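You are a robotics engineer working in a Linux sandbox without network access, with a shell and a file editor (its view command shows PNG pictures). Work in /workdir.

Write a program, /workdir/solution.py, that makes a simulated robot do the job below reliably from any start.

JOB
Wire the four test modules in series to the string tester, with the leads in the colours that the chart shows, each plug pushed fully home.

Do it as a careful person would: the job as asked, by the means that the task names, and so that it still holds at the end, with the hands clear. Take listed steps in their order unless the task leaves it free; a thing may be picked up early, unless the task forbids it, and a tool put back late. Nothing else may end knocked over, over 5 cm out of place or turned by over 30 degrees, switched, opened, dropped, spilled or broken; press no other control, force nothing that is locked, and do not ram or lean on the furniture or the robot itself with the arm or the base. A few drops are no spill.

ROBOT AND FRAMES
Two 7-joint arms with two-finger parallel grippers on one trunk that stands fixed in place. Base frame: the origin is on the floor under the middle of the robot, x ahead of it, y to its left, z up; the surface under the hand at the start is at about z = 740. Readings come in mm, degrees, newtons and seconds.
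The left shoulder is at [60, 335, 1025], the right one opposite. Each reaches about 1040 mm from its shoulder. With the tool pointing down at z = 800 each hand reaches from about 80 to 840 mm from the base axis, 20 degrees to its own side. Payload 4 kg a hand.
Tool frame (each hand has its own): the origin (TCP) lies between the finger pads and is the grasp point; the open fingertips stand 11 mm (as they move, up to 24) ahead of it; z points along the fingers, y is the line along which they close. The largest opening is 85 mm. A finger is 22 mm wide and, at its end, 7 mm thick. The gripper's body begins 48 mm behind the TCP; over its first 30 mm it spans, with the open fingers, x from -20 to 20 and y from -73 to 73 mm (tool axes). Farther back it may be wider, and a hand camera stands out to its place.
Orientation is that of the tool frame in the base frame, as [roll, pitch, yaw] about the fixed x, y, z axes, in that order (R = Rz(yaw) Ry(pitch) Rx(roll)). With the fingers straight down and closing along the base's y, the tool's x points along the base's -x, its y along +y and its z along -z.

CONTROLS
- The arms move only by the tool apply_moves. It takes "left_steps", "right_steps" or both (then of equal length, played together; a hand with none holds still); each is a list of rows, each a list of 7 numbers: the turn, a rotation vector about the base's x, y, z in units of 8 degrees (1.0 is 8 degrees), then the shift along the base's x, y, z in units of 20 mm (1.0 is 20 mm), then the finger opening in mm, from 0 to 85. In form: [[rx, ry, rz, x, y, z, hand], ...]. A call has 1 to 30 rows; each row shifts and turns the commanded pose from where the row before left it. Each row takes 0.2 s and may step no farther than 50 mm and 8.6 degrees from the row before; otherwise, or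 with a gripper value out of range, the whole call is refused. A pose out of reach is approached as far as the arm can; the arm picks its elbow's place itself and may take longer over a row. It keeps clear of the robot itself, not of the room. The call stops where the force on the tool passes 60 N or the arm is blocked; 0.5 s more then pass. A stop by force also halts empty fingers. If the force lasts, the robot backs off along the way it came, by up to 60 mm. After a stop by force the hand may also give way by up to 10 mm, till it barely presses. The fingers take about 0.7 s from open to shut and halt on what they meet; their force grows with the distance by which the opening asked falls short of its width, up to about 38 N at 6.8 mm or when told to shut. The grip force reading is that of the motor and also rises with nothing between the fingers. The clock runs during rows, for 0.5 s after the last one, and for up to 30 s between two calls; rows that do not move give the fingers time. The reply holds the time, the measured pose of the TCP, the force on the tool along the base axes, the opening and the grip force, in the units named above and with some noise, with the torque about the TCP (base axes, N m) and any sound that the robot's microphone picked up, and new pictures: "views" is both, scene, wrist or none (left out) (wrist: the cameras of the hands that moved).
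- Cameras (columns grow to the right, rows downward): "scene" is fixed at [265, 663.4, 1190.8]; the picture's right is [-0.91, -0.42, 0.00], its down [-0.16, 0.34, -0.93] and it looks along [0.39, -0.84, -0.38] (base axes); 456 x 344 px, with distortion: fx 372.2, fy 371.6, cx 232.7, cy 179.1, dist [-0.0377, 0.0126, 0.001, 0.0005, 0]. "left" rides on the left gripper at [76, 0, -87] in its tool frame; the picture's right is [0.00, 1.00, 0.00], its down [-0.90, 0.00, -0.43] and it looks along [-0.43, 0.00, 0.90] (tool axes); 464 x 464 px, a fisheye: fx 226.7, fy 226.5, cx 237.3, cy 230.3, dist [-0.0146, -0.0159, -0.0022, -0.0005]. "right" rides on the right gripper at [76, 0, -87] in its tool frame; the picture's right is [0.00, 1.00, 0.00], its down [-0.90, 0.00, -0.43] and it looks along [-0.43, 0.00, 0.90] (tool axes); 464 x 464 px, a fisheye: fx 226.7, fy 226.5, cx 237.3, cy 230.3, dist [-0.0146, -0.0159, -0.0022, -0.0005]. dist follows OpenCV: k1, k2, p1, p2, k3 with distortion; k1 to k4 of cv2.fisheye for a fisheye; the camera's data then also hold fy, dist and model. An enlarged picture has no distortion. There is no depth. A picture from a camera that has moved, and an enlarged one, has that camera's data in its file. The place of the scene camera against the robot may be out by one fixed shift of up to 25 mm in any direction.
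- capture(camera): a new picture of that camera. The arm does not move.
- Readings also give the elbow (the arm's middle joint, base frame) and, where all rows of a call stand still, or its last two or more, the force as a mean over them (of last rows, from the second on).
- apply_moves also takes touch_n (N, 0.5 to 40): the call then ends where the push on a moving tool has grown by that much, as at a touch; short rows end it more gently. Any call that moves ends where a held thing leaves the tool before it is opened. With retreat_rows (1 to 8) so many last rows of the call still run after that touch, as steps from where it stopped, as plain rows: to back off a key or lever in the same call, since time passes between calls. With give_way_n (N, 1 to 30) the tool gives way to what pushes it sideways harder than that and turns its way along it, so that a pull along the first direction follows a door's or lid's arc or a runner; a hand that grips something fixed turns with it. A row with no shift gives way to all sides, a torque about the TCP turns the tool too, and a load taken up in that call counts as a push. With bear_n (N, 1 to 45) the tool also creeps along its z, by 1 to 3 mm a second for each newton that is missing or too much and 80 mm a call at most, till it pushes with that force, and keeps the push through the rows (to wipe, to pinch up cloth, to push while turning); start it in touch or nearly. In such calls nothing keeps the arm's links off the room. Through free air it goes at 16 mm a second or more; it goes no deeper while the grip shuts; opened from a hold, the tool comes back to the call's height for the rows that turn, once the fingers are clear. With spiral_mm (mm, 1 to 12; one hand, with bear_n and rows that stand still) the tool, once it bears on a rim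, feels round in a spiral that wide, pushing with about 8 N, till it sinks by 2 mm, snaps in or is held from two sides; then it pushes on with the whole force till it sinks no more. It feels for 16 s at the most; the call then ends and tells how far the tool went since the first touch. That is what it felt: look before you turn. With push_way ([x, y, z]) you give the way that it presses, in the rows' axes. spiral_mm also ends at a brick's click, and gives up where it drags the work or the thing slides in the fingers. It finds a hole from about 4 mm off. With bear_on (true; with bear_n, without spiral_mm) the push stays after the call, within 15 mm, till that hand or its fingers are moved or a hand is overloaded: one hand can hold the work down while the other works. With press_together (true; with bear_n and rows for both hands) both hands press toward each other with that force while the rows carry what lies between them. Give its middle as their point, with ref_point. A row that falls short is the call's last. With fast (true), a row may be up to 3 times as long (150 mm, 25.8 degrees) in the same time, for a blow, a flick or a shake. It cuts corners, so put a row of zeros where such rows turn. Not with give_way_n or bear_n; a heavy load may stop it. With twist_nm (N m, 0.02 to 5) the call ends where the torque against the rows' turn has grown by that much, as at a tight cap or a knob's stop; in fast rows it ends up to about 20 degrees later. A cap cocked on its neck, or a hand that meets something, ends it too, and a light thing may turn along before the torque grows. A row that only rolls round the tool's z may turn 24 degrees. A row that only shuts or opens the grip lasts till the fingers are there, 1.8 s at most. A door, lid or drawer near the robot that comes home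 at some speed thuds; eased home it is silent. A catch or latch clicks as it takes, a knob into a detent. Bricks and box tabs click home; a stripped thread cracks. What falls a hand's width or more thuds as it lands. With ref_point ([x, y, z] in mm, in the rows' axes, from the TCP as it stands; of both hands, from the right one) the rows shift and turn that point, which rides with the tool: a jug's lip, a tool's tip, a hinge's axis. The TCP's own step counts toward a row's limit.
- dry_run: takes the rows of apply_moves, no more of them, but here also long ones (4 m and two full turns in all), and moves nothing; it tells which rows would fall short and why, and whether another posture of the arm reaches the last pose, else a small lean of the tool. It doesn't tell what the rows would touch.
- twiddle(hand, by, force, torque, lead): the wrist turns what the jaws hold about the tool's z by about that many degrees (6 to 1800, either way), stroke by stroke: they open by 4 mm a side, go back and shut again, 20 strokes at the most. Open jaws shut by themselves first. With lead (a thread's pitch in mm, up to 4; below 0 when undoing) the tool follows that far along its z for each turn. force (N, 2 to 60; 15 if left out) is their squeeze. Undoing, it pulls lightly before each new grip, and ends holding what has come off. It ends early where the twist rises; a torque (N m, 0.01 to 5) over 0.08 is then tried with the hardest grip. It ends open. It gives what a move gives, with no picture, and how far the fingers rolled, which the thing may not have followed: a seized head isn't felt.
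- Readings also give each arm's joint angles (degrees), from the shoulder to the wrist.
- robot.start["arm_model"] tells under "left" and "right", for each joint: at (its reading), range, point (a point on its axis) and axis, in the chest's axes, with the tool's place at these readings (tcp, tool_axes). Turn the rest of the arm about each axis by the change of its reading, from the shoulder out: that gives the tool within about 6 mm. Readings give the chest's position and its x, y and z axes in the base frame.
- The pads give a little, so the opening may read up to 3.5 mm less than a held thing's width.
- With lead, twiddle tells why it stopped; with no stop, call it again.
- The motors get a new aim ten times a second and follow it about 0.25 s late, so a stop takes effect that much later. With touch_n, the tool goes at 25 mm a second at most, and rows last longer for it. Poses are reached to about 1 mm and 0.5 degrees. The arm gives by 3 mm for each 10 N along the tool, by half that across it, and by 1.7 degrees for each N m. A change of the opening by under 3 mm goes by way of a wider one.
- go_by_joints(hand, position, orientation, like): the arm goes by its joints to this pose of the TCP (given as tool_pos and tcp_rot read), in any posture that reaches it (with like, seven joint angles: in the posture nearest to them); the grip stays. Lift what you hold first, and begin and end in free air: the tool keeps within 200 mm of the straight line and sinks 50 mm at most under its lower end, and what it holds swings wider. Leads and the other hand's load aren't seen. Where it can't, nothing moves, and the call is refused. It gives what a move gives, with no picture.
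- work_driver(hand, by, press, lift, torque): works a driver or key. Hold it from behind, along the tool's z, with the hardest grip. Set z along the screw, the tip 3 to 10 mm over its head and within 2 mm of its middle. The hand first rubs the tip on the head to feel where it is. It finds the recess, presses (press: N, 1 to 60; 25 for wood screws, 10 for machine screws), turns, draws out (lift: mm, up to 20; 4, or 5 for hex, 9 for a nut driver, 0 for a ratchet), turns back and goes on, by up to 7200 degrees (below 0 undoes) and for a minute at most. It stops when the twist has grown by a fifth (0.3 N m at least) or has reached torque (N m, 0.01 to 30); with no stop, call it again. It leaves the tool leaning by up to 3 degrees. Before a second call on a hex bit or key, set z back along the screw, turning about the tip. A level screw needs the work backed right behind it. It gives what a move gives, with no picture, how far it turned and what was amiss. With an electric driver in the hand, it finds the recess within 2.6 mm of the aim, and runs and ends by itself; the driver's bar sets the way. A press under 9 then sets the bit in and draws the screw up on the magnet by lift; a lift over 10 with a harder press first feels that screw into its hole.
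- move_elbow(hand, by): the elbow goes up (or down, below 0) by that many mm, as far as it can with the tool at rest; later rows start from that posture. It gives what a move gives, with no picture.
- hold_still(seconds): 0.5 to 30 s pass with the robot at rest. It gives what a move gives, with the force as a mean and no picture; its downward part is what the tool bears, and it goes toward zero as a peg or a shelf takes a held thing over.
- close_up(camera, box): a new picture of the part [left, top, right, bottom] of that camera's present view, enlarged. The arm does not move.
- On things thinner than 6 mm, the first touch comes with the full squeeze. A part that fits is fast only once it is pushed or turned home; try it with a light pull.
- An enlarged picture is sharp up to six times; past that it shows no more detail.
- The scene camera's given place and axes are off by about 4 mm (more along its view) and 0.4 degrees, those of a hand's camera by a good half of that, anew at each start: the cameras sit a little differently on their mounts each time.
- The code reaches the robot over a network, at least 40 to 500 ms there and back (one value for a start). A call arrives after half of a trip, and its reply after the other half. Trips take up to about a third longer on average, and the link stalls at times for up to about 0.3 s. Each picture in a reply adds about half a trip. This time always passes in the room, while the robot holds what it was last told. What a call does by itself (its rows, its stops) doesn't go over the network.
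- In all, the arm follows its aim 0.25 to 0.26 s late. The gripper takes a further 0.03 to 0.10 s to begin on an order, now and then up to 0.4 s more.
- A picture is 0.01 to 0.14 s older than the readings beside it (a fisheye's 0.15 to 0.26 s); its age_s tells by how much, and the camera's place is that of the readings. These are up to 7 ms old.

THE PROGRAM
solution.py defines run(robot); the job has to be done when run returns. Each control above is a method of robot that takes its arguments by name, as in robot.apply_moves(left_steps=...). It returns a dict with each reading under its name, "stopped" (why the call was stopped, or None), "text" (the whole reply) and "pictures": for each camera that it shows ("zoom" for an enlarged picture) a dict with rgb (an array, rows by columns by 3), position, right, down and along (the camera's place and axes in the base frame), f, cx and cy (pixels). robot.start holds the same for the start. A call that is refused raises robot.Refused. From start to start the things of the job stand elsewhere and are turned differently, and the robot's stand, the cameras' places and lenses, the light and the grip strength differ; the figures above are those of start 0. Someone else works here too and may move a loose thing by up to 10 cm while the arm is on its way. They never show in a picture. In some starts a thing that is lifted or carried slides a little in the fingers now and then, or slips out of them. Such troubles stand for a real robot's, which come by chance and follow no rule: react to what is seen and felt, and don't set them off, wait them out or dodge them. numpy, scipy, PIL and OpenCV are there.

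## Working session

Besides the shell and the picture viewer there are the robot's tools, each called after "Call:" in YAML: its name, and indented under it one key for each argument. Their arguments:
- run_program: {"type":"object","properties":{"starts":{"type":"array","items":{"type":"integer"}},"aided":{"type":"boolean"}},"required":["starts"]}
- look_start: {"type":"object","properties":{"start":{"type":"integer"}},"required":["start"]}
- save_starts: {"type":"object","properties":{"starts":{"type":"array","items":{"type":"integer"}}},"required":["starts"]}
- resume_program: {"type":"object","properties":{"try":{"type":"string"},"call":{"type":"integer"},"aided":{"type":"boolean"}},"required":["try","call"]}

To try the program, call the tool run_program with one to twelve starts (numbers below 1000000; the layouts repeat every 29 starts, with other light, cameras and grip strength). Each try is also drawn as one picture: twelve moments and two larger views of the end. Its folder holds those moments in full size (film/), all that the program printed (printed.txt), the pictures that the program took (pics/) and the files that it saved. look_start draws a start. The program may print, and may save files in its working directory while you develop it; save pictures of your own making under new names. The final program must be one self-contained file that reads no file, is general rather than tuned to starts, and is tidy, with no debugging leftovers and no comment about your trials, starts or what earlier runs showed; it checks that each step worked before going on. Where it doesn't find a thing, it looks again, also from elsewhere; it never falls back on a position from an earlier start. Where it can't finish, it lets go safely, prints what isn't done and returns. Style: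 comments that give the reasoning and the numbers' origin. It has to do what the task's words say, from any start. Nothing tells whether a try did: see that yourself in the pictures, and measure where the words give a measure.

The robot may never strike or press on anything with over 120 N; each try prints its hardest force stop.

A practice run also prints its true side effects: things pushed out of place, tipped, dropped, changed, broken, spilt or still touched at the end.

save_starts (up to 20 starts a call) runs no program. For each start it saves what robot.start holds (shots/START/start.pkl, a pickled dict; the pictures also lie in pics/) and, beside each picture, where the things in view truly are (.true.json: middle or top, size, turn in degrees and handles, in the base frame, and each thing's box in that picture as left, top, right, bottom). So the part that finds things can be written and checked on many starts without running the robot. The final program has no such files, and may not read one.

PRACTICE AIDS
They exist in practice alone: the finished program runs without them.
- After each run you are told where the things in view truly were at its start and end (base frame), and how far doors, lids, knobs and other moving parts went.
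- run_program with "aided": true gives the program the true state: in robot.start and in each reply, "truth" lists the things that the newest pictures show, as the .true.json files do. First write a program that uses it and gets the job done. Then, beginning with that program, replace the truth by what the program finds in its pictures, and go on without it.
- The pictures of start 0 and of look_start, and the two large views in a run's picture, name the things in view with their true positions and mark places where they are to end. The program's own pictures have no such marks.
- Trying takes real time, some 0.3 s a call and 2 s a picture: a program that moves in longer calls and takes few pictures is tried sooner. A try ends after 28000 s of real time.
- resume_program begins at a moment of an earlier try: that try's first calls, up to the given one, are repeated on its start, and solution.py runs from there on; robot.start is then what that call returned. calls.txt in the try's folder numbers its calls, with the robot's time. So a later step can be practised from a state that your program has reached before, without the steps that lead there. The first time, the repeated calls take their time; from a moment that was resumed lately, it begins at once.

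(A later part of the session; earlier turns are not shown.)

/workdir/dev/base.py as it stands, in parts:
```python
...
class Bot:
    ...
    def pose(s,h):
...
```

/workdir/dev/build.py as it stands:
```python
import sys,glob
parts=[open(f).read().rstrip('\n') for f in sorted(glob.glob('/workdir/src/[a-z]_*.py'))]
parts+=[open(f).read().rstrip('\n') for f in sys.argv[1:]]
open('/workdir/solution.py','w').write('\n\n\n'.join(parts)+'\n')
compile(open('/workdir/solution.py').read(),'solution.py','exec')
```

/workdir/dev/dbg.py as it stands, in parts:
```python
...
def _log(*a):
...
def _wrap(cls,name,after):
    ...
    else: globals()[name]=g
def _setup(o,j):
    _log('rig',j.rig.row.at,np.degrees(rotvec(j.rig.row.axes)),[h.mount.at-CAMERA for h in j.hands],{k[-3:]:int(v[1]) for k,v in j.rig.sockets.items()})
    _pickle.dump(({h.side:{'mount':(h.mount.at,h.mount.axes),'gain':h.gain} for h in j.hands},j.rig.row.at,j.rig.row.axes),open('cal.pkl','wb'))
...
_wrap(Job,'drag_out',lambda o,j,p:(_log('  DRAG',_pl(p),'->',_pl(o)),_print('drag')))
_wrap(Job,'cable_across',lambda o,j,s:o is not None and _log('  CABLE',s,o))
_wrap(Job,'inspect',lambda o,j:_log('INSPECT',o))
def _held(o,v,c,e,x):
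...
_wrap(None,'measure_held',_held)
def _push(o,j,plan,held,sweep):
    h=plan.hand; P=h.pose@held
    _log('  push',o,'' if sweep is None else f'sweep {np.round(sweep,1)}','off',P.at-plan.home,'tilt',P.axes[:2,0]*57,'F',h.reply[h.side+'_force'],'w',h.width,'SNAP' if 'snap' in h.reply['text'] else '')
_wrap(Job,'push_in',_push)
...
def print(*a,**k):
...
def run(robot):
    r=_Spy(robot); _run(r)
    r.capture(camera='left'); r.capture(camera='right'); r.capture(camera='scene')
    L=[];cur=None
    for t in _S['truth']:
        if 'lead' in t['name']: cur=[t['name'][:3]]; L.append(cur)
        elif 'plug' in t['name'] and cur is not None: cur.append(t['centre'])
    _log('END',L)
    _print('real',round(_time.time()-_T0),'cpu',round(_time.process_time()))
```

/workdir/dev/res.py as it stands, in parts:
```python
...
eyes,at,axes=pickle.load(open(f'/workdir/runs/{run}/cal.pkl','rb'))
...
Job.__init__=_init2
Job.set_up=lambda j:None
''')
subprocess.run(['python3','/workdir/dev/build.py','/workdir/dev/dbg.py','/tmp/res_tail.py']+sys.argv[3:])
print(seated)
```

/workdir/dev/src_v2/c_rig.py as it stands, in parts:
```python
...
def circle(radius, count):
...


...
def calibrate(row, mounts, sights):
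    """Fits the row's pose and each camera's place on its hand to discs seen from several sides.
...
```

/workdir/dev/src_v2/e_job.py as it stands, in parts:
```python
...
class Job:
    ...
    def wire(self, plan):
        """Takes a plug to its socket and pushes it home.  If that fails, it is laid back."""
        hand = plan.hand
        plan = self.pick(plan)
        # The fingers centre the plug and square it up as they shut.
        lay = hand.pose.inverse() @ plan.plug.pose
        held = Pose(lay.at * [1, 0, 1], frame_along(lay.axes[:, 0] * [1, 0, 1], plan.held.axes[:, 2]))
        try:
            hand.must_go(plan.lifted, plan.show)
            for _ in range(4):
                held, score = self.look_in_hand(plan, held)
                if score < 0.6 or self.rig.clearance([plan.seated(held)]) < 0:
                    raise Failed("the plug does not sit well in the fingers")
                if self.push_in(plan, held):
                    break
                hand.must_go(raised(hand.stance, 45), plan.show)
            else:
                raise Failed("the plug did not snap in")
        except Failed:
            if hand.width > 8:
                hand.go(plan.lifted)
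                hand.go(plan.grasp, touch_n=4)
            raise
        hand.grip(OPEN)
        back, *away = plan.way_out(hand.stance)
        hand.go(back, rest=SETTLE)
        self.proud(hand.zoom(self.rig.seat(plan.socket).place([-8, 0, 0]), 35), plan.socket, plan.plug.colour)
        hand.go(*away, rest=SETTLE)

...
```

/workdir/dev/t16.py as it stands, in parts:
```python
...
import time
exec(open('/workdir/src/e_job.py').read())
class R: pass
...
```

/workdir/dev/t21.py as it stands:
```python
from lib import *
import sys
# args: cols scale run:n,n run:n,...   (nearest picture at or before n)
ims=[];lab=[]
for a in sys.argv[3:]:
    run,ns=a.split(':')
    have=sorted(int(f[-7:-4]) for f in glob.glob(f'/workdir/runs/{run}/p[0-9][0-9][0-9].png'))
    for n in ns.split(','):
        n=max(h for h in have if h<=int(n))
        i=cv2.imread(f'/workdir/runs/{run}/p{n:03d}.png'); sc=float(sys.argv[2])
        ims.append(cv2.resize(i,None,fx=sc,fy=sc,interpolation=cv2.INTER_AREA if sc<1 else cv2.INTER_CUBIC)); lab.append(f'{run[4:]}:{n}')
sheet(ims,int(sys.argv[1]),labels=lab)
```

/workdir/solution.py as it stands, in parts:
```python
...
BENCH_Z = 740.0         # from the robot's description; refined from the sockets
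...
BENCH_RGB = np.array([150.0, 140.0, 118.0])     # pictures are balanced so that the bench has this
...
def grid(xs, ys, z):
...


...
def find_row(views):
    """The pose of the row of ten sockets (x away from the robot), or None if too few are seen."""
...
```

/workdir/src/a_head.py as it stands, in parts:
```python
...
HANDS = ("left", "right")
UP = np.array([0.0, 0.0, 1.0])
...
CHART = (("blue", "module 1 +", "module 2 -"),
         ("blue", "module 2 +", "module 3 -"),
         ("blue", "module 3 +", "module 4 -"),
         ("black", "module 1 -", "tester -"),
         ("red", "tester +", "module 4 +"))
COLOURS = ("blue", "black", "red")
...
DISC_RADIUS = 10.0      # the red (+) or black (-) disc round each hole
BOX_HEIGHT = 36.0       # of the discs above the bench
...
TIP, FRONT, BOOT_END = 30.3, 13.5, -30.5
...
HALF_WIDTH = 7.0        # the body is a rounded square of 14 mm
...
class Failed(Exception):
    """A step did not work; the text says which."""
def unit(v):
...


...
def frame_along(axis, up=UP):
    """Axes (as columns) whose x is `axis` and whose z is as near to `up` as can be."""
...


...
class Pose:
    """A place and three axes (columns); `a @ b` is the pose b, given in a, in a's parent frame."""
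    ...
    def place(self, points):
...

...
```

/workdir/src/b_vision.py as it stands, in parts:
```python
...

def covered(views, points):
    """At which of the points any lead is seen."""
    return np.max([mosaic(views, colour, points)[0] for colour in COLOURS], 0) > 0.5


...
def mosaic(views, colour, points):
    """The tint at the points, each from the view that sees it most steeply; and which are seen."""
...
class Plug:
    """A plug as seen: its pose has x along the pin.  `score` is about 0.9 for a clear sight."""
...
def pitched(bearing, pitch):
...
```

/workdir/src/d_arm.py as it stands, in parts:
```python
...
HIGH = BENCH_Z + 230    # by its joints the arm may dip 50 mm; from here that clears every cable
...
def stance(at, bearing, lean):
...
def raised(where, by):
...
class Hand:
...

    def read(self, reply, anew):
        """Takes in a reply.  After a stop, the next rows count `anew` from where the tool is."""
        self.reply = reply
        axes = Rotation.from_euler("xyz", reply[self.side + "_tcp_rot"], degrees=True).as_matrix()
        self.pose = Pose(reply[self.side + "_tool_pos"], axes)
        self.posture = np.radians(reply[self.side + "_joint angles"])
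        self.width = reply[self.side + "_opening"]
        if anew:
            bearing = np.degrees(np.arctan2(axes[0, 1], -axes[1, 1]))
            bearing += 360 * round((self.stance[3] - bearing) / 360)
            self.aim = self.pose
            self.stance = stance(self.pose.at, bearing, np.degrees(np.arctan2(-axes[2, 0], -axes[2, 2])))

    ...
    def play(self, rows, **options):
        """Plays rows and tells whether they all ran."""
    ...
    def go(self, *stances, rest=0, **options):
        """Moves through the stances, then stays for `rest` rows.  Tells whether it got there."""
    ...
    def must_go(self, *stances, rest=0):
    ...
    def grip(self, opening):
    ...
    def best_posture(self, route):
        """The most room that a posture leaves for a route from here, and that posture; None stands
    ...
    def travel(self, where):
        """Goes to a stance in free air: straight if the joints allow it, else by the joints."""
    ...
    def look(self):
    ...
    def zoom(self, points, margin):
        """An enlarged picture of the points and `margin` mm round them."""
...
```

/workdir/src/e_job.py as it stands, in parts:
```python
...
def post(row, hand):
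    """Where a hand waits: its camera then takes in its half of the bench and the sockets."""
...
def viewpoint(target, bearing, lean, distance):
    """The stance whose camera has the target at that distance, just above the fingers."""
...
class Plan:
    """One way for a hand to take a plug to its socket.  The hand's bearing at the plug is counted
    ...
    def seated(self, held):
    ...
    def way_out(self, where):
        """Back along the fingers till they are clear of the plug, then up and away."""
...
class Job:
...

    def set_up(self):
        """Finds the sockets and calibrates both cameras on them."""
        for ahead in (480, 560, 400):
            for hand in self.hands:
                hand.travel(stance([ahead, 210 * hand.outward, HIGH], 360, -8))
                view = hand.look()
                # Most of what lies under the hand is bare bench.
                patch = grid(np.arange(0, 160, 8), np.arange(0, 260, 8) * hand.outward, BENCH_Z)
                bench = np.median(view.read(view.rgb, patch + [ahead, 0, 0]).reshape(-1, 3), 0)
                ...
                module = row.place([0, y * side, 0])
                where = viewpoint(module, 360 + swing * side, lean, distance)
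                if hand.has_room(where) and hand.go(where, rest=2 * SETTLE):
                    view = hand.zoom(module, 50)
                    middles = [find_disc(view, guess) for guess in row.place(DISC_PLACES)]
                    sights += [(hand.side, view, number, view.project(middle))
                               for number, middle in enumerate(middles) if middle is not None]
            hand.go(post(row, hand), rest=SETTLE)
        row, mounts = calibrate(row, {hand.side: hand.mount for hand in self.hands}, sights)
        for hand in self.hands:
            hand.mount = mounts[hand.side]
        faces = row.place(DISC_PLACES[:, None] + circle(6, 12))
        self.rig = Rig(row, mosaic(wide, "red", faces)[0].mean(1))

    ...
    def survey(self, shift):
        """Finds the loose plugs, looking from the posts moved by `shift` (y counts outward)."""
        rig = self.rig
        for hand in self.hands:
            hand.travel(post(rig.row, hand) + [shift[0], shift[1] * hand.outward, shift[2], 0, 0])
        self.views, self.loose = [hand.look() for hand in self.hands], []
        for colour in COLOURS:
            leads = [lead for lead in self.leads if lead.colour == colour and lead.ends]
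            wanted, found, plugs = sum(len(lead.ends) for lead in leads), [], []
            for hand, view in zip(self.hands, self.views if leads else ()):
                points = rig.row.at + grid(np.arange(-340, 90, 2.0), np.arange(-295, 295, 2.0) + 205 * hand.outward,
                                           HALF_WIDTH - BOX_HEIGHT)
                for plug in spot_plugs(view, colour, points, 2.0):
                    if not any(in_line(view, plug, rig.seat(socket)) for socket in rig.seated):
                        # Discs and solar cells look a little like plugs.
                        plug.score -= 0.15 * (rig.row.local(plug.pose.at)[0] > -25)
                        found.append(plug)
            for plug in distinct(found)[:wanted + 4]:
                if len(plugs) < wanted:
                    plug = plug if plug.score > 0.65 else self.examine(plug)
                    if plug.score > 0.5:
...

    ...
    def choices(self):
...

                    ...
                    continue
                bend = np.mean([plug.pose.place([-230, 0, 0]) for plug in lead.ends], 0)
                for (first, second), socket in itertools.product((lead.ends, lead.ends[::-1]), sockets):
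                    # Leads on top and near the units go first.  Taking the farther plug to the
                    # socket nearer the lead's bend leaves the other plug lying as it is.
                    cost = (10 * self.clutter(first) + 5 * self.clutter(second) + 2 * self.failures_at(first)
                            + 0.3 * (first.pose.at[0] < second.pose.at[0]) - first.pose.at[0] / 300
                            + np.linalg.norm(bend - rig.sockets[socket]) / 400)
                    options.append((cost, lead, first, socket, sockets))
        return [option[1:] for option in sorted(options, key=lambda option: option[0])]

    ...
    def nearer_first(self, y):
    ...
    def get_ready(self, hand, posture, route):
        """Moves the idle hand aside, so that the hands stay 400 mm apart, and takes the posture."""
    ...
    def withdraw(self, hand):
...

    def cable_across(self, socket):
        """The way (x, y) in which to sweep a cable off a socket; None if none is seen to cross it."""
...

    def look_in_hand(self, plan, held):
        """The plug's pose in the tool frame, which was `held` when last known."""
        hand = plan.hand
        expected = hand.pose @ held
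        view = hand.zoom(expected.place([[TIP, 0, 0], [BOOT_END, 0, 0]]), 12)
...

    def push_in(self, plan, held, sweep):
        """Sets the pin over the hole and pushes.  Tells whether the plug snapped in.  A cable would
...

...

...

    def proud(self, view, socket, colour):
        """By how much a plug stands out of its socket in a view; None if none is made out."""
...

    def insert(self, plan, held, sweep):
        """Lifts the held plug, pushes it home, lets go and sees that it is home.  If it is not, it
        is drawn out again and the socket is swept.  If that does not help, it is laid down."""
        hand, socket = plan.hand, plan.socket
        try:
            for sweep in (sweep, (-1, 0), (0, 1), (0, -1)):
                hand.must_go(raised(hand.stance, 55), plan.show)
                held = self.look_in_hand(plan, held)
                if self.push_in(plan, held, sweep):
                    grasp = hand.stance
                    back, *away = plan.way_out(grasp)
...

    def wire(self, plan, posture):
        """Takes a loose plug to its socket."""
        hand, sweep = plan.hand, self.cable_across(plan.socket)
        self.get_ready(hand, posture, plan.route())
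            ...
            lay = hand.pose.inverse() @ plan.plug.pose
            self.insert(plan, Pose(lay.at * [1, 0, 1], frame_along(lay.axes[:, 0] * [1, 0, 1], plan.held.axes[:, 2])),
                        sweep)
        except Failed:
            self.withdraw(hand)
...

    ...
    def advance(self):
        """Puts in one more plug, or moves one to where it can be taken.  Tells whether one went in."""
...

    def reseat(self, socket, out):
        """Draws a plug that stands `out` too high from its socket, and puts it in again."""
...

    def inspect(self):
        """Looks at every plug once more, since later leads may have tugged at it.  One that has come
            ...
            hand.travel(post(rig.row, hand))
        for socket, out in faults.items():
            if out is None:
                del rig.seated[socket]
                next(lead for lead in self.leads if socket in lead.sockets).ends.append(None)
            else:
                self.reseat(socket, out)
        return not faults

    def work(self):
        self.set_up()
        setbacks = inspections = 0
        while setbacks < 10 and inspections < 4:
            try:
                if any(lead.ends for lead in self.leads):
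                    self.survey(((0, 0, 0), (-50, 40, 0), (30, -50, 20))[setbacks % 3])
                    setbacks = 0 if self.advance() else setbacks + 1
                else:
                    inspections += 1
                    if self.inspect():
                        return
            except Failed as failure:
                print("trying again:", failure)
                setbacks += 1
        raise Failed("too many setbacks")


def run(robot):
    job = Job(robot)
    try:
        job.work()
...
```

View /workdir/view/a.png

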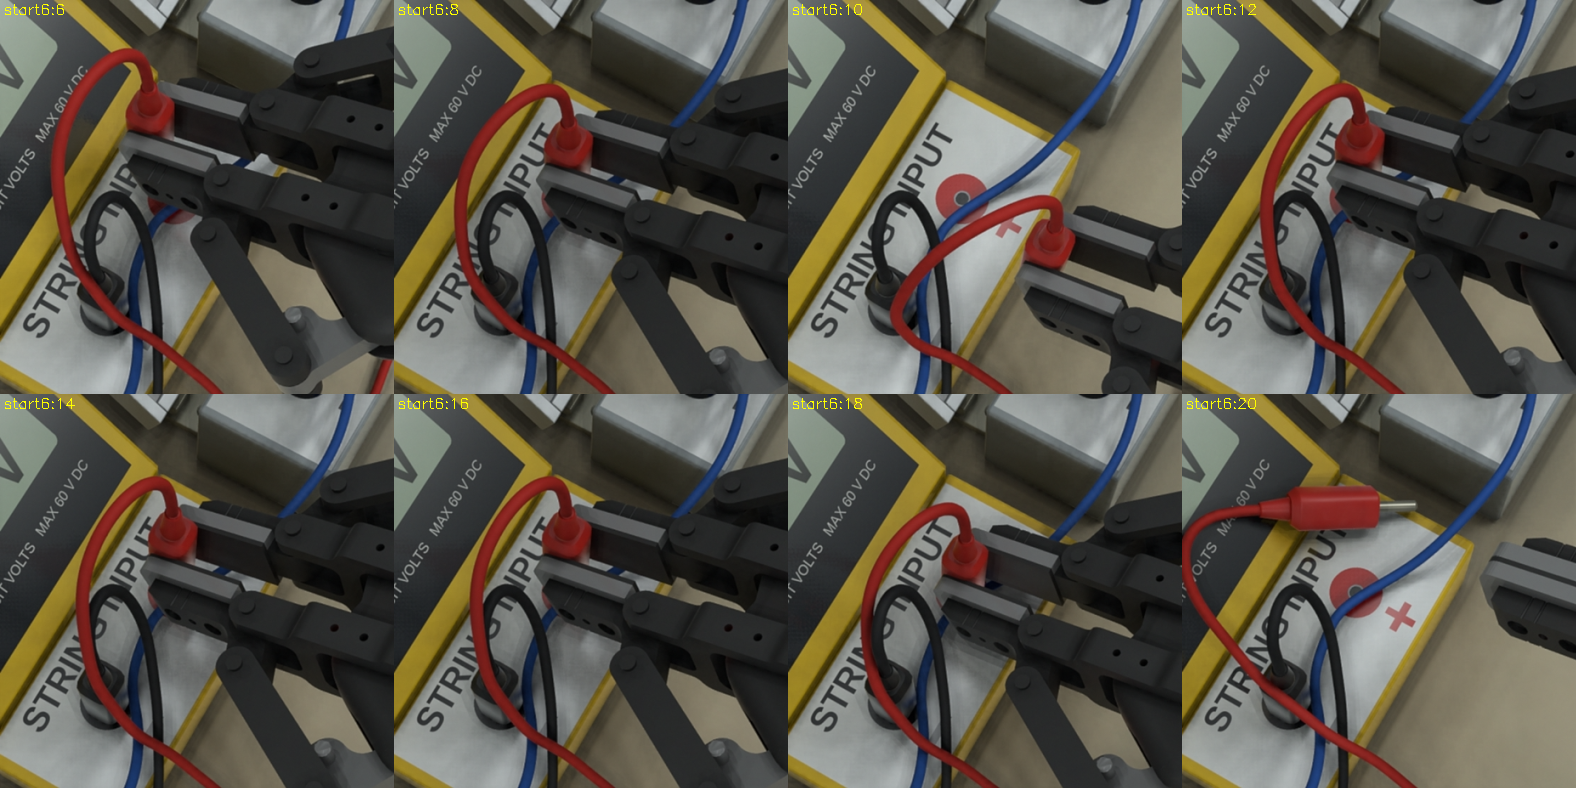

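```bash
cd /workdir && python3 - <<'E'
p='src/e_job.py'; s=open(p).read()
a=s.index("    def push_in("); b=s.index("    def proud(")
s=s[:a]+'''    def sweep(self, plan, held, way):
        """Slides the held plug's pin past the hole and so ploughs a cable off the socket.  It has to
        touch the unit, for at a height of 2 mm it rides over a cable."""
        hand, way = plan.hand, np.array([*way, 0.0])
        begin = 6 * np.cross(UP, way) - 13 * way
        # To the unit's front edge, or else 20 mm, which is short of the panel and of the next plug.
        end = np.clip(begin + 45 * way, [-29, -20, 0], 20)
        start = raised(plan.seated(held), TIP - FRONT) + [*begin, 0, 0]
        hand.must_go(raised(start, 29), raised(start, 6))
        hand.go(raised(start, -3), touch_n=2)
        hand.play([[0, 0, 0, *((end - begin) / 20 / 10), 0]] * 10, bear_n=2, push_way=[0, 0, -1])
        hand.must_go(raised(hand.stance, 8))

    def push_in(self, plan, held):
        """Sets the pin over the hole and pushes.  Tells whether the plug snapped in."""
        hand, tip, hole = plan.hand, held.place([TIP, 0, 0]), self.rig.sockets[plan.socket]
        touching = raised(plan.seated(held), TIP - FRONT)
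        hand.must_go(raised(touching, 29), raised(touching, 5), rest=1)
        # The arm stops up to 2 mm from its aim, but its reading is right.
        for height in (3.5, 2.5):
            miss = hole + height * UP - hand.pose.place(tip)
            if np.hypot(*miss[:2]) > 0.4:
                hand.must_go(hand.stance + [*miss, 0, 0], rest=1)
        hand.play([[0] * 7] * 3, bear_n=20, spiral_mm=4, push_way=[0, 0, -1],
                  ref_point=(hand.pose.axes @ tip).tolist())
        return "snap" in hand.reply["text"]

'''+s[b:]
s=s.replace('''            for sweep in (sweep, (-1, 0), (0, 1), (0, -1)):
                hand.must_go(raised(hand.stance, 55), plan.show)
                held = self.look_in_hand(plan, held)
                if self.push_in(plan, held, sweep):
''','''            for way in (cable, (-1, 0), (0, 1), (0, -1)):
                held = self.look_in_hand(plan, held)
                if way is not None:
                    self.sweep(plan, held, way)
                    held = self.look_in_hand(plan, held)
                if self.push_in(plan, held):
''')
s=s.replace("def insert(self, plan, held, sweep):","def insert(self, plan, held, cable):")
s=s.replace('''        """The plug's pose in the tool frame, which was `held` when last known."""
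        hand = plan.hand
''','''        """Lifts the plug and gives its pose in the tool frame, which was `held` when last known."""
        hand = plan.hand
        hand.must_go(raised(hand.stance, 55), plan.show)
''')
s=s.replace('''"""Lifts the held plug, pushes it home, lets go and sees that it is home.  If it is not, it
        is drawn out again and the socket is swept.  If that does not help, it is laid down."""''','''"""Pushes the held plug in, lets go and sees that it is home.  If it is not, it is drawn out
        again and the socket is swept.  If that does not help, it is laid down."""''')
s=s.replace("hand, sweep = plan.hand, self.cable_across(plan.socket)","hand, cable = plan.hand, self.cable_across(plan.socket)")
s=s.replace('''            self.insert(plan, Pose(lay.at * [1, 0, 1], frame_along(lay.axes[:, 0] * [1, 0, 1], plan.held.axes[:, 2])),
                        sweep)
''','''            held = Pose(lay.at * [1, 0, 1], frame_along(lay.axes[:, 0] * [1, 0, 1], plan.held.axes[:, 2]))
            self.insert(plan, held, cable)
''')
open(p,'w').write(s)
p='dev/dbg.py'; s=open(p).read()
s=s.replace("def _push(o,j,plan,held,sweep):","def _push(o,j,plan,held):").replace("'' if sweep is None else f'sweep {np.round(sweep,1)}',","")
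s=s.replace("_wrap(Job,'inspect'","_wrap(Job,'sweep',lambda o,j,p,h,w:_log('  SWEEP',np.round(w,1)))\n_wrap(Job,'inspect'")
open(p,'w').write(s)
E
cat > /tmp/x1.py <<'E'
def _work(j):
    L,R=j.hands; sock='tester +'; hole=j.rig.sockets[sock]; R.opening=0
    L.travel(viewpoint(hole,300,-35,330))
    def shot(): L.zoom(hole+[-10,0,0],70); _log('shot',R.pose.at)
    lay=Pose([554,-461,747],frame_along(pitched(-107,0)))
    plan=Plan(j.rig,R,Plug('red',lay,1),sock,66,4.5,360,0)
    held=j.look_in_hand(plan,plan.held); shot()
    j.sweep(plan,held,(-0.92,0.39)); shot()
    held=j.look_in_hand(plan,held); shot(); R.look()
    if j.push_in(plan,held):
        shot()
        # pull-out test
        for k in range(4):
            R.go(raised(R.stance,3),rest=3)
        R.go(raised(R.stance,20),rest=3); shot()
        j.insert(plan,held,None); shot()
        R.travel(plan.post); j.rig.seated[sock]='red'
        L.travel(post(j.rig.row,L))
        j.reseat(sock,0.0)
Job.work=_work
E
python3 dev/res.py 012_start6 181 /tmp/x1.py
```

```text
['module 3 -', 'module 2 +', 'module 3 +', 'module 4 -', 'module 2 -', 'module 1 +', 'tester -', 'module 1 -']
```

Call:
resume_program:
  try: "014_start6"
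  call: 199
  aided: true

```text
start 6: the program ran to its end; ended at 408 s after 23 calls; force stops 0; side effects: red lead b is still touched; picture: runs/017_start6/film.png
truly, at the start (base frame, mm): black tester lead middle [545.0, -5.0, 743.0]; black banana plug middle [543.0, 139.0, 747.0], turned 32.0 degrees; black banana plug middle [585.0, 133.0, 747.0], turned 130.0 degrees; red tester lead middle [552.0, -314.0, 743.0]; red banana plug middle [513.0, -448.0, 747.0], turned 113.0 degrees; red banana plug middle [554.0, -461.0, 747.0], turned 111.0 degrees; blue link lead middle [678.0, 81.0, 743.0]; blue banana plug middle [635.0, 194.0, 747.0], turned 162.0 degrees; blue banana plug middle [676.0, 204.0, 747.0], turned 60.0 degrees; blue link lead middle [670.0, -177.0, 765.0]; blue banana plug middle [641.0, -89.0, 747.0], turned -164.0 degrees; blue banana plug middle [679.0, -72.0, 747.0], turned -170.0 degrees; blue link lead middle [619.0, -216.0, 744.0]; blue banana plug middle [590.0, -334.0, 747.0], turned 155.0 degrees; blue banana plug middle [632.0, -338.0, 747.0], turned 146.0 degrees
truly, at the end (base frame, mm): black tester lead middle [728.0, 14.0, 800.0]; black banana plug middle [748.0, 165.0, 790.0], turned 1.0 degrees; black banana plug middle [748.0, -80.0, 790.0], turned -1.0 degrees; red tester lead middle [680.0, -118.0, 774.0]; red banana plug middle [593.0, -292.0, 747.0], turned 138.0 degrees; red banana plug middle [748.0, -130.0, 793.0], turned -178.0 degrees; blue link lead middle [737.0, 111.0, 800.0]; blue banana plug middle [748.0, 75.0, 790.0], turned 1.0 degrees; blue link lead middle [734.0, -118.0, 805.0]; blue banana plug middle [748.0, 25.0, 790.0], turned 27.0 degrees; blue banana plug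 middle [748.0, -235.0, 790.0], turned 0.0 degrees; blue link lead middle [750.0, -309.0, 822.0]; blue banana plug middle [748.0, -425.0, 789.0], turned 91.0 degrees; blue banana plug middle [748.0, -285.0, 790.0], turned 155.0 degrees
real 114 cpu 1
```

```bash
cd /workdir/dev; cut -c1-200 ../runs/017_start6/dbg.txt; python3 t21.py 4 0.85 017_start6:7,12,15,16
```

```text
[  4   377s    17r]      mv 11 [681.8, -13.2, 965.5] F [-0.4, 0.1, 0.0] w 22.0
[  5   379s    23r]      mv 7 [631.7, -128.7, 854.9] F [1.2, -0.9, 0.2] w 14.0
[  6   379s    25r]   held [ 0.86 -0.09  0.34] [-0.   -0.63 -0.27] red[ 642.4 -128.6  834.2] b180 p-54 s0.89 err[-0.6  0.4 -0.8]
[  7   379s    27r] shot [ 631.7 -128.7  854.9]
[  8   382s    35r]      mv 6 [738.7, -140.8, 822.0] F [-0.4, -0.2, -0.1] w 14.0
[  9   383s    39r]    >> apply_moves stopped in row 1 (right hand): the force on the tool changed by as much as was asked; the commanded pose now lies on the row's line, as far along as the tool got
[  9   383s    39r]      mv 1 [738.0, -141.1, 816.7] F [-1.1, 0.1, 0.4] w 14.0
[ 10   386s    47r]    bear from [ 738.  -141.1  816.7]
[ 10   386s    47r]      mv 10 [698.4, -123.1, 816.4] F [0.0, -1.2, 2.7] w 14.0
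[ 11   387s    51r]      mv 1 [698.7, -121.8, 824.7] F [-0.5, 0.2, -0.9] w 14.0
[ 11   387s    51r]   SWEEP [-0.9  0.4]
[ 12   387s    52r] shot [ 698.7 -121.8  824.7]
[ 13   389s    59r]      mv 7 [632.9, -129.0, 855.5] F [0.3, -0.4, 0.8] w 14.0
[ 14   389s    62r]   held [-0.01  0.09 -0.08] [-0.    0.96  0.06] red[ 643.7 -129.   834.8] b179 p-55 s1.00 err[-0.3  0.  -0.2]
[ 15   389s    64r] shot [ 632.9 -129.   855.5]
[ 17   393s    72r]      mv 7 [728.9, -128.2, 822.4] F [0.6, 0.2, 0.0] w 14.0
[ 18   394s    75r]      mv 2 [727.3, -130.4, 820.1] F [-0.2, 0.6, -0.4] w 14.0
[ 19   395s    78r]      mv 2 [727.6, -129.9, 819.1] F [0.5, -0.2, -0.9] w 14.0
[ 20   407s   110r]    >> apply_moves the right tool went since the first touch: [-0.7, -0.7, -3.1] | stopped in row 3 (right hand): it sank and bears again, or is held from two sides; the commanded p
[ 20   407s   110r]    bear from [ 748.14 -129.61  777.87]
[ 20   407s   110r]      mv 3 [726.8, -130.9, 802.8] F [0.5, 0.1, 1.7] w 14.0
[ 20   407s   110r]   push False off [-0.49 -0.8   2.56] tilt [0.32 0.82] F [0.5, 0.1, 1.7] w 14.0 
[ 23   407s   114r] END [['bla', [748.0, 165.0, 790.0], [748.0, -80.0, 790.0]], ['red', [593.0, -292.0, 747.0], [748.0, -130.0, 793.0]], ['blu', [748.0, 75.0, 790.0]], ['blu', [748.0, 25.0, 790.0], [7
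```

View /workdir/view/a.png

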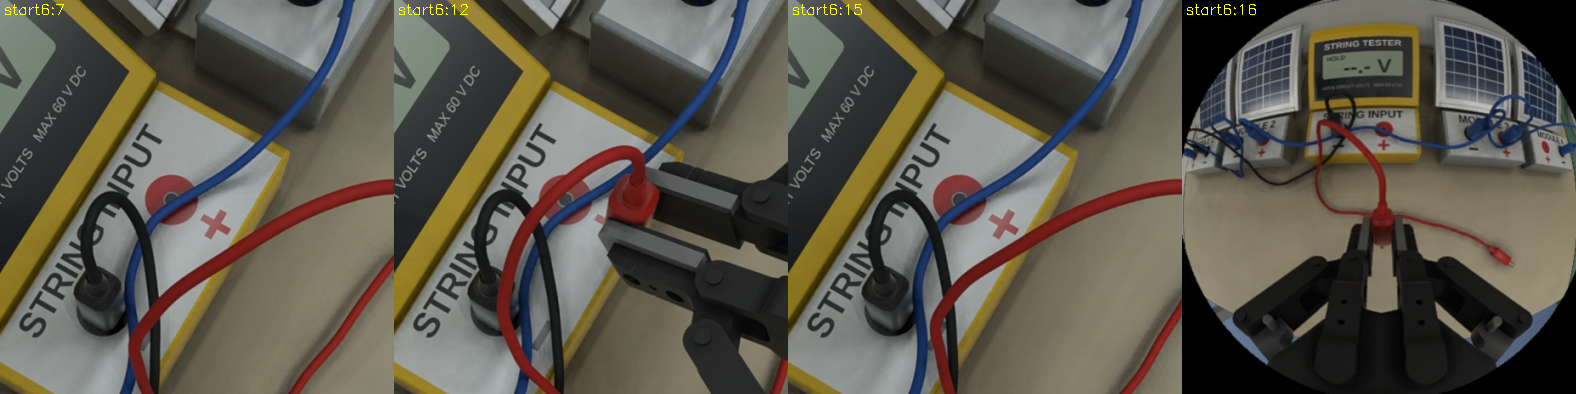

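```bash
cd /workdir && python3 - <<'E'
p='src/e_job.py'; s=open(p).read()
s=s.replace('''        # To the unit's front edge, or else 20 mm, which is short of the panel and of the next plug.
        end = np.clip(begin + 45 * way, [-29, -20, 0], 20)
''','''        # Over the unit's front edge, where the pin sinks and the cable is kept from springing back;
        # any other way only 20 mm, which is short of the panel and of the next plug.
        end = np.clip(begin + 80 * way, [-48, -20, 0], 20)
''')
s=s.replace('''hand.play([[0, 0, 0, *((end - begin) / 20 / 10), 0]] * 10, bear_n=2, push_way=[0, 0, -1])
        hand.must_go(raised(hand.stance, 8))
''','''hand.play([[0, 0, 0, *((end - begin) / 20 / 12), 0]] * 12, bear_n=2, push_way=[0, 0, -1])
''')
open(p,'w').write(s)
E
python3 dev/res.py 012_start6 181 /tmp/x1.py
```

```text
['module 3 -', 'module 2 +', 'module 3 +', 'module 4 -', 'module 2 -', 'module 1 +', 'tester -', 'module 1 -']
```

Call:
resume_program:
  try: "014_start6"
  call: 199
  aided: true

```text
start 6: the program ran to its end; ended at 448 s after 50 calls; force stops 0; side effects: none; picture: runs/018_start6/film.png
truly, at the start (base frame, mm): black tester lead middle [545.0, -5.0, 743.0]; black banana plug middle [543.0, 139.0, 747.0], turned 32.0 degrees; black banana plug middle [585.0, 133.0, 747.0], turned 130.0 degrees; red tester lead middle [552.0, -314.0, 743.0]; red banana plug middle [513.0, -448.0, 747.0], turned 113.0 degrees; red banana plug middle [554.0, -461.0, 747.0], turned 111.0 degrees; blue link lead middle [678.0, 81.0, 743.0]; blue banana plug middle [635.0, 194.0, 747.0], turned 162.0 degrees; blue banana plug middle [676.0, 204.0, 747.0], turned 60.0 degrees; blue link lead middle [670.0, -177.0, 765.0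]; blue banana plug middle [641.0, -89.0, 747.0], turned -164.0 degrees; blue banana plug middle [679.0, -72.0, 747.0], turned -170.0 degrees; blue link lead middle [619.0, -216.0, 744.0]; blue banana plug middle [590.0, -334.0, 747.0], turned 155.0 degrees; blue banana plug middle [632.0, -338.0, 747.0], turned 146.0 degrees
truly, at the end (base frame, mm): black tester lead middle [724.0, 11.0, 800.0]; black banana plug middle [748.0, 165.0, 790.0], turned 1.0 degrees; black banana plug middle [748.0, -80.0, 790.0], turned -1.0 degrees; red tester lead middle [635.0, -72.0, 743.0]; red banana plug middle [616.0, -232.0, 747.0], turned 21.0 degrees; red banana plug middle [620.0, -131.0, 751.0], turned -76.0 degrees; blue link lead middle [737.0, 111.0, 800.0]; blue banana plug middle [748.0, 215.0, 790.0], turned 91.0 degrees; blue banana plug middle [748.0, 75.0, 790.0], turned 1.0 degrees; blue link lead middle [724.0, -118.0, 807.0]; blue banana plug middle [748.0, 25.0, 790.0], turned 27.0 degrees; blue banana plug middle [748.0, -235.0, 790.0], turned 0.0 degrees; blue link lead middle [750.0, -309.0, 822.0]; blue banana plug middle [748.0, -425.0, 789.0], turned 91.0 degrees; blue banana plug middle [748.0, -285.0, 790.0], turned 155.0 degrees; folded teal t-shirt middle [491.0, 578.0, 769.0], turned -89.0 degrees
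stopped: the plug does not sit well in the fingers
real 155 cpu 1
```

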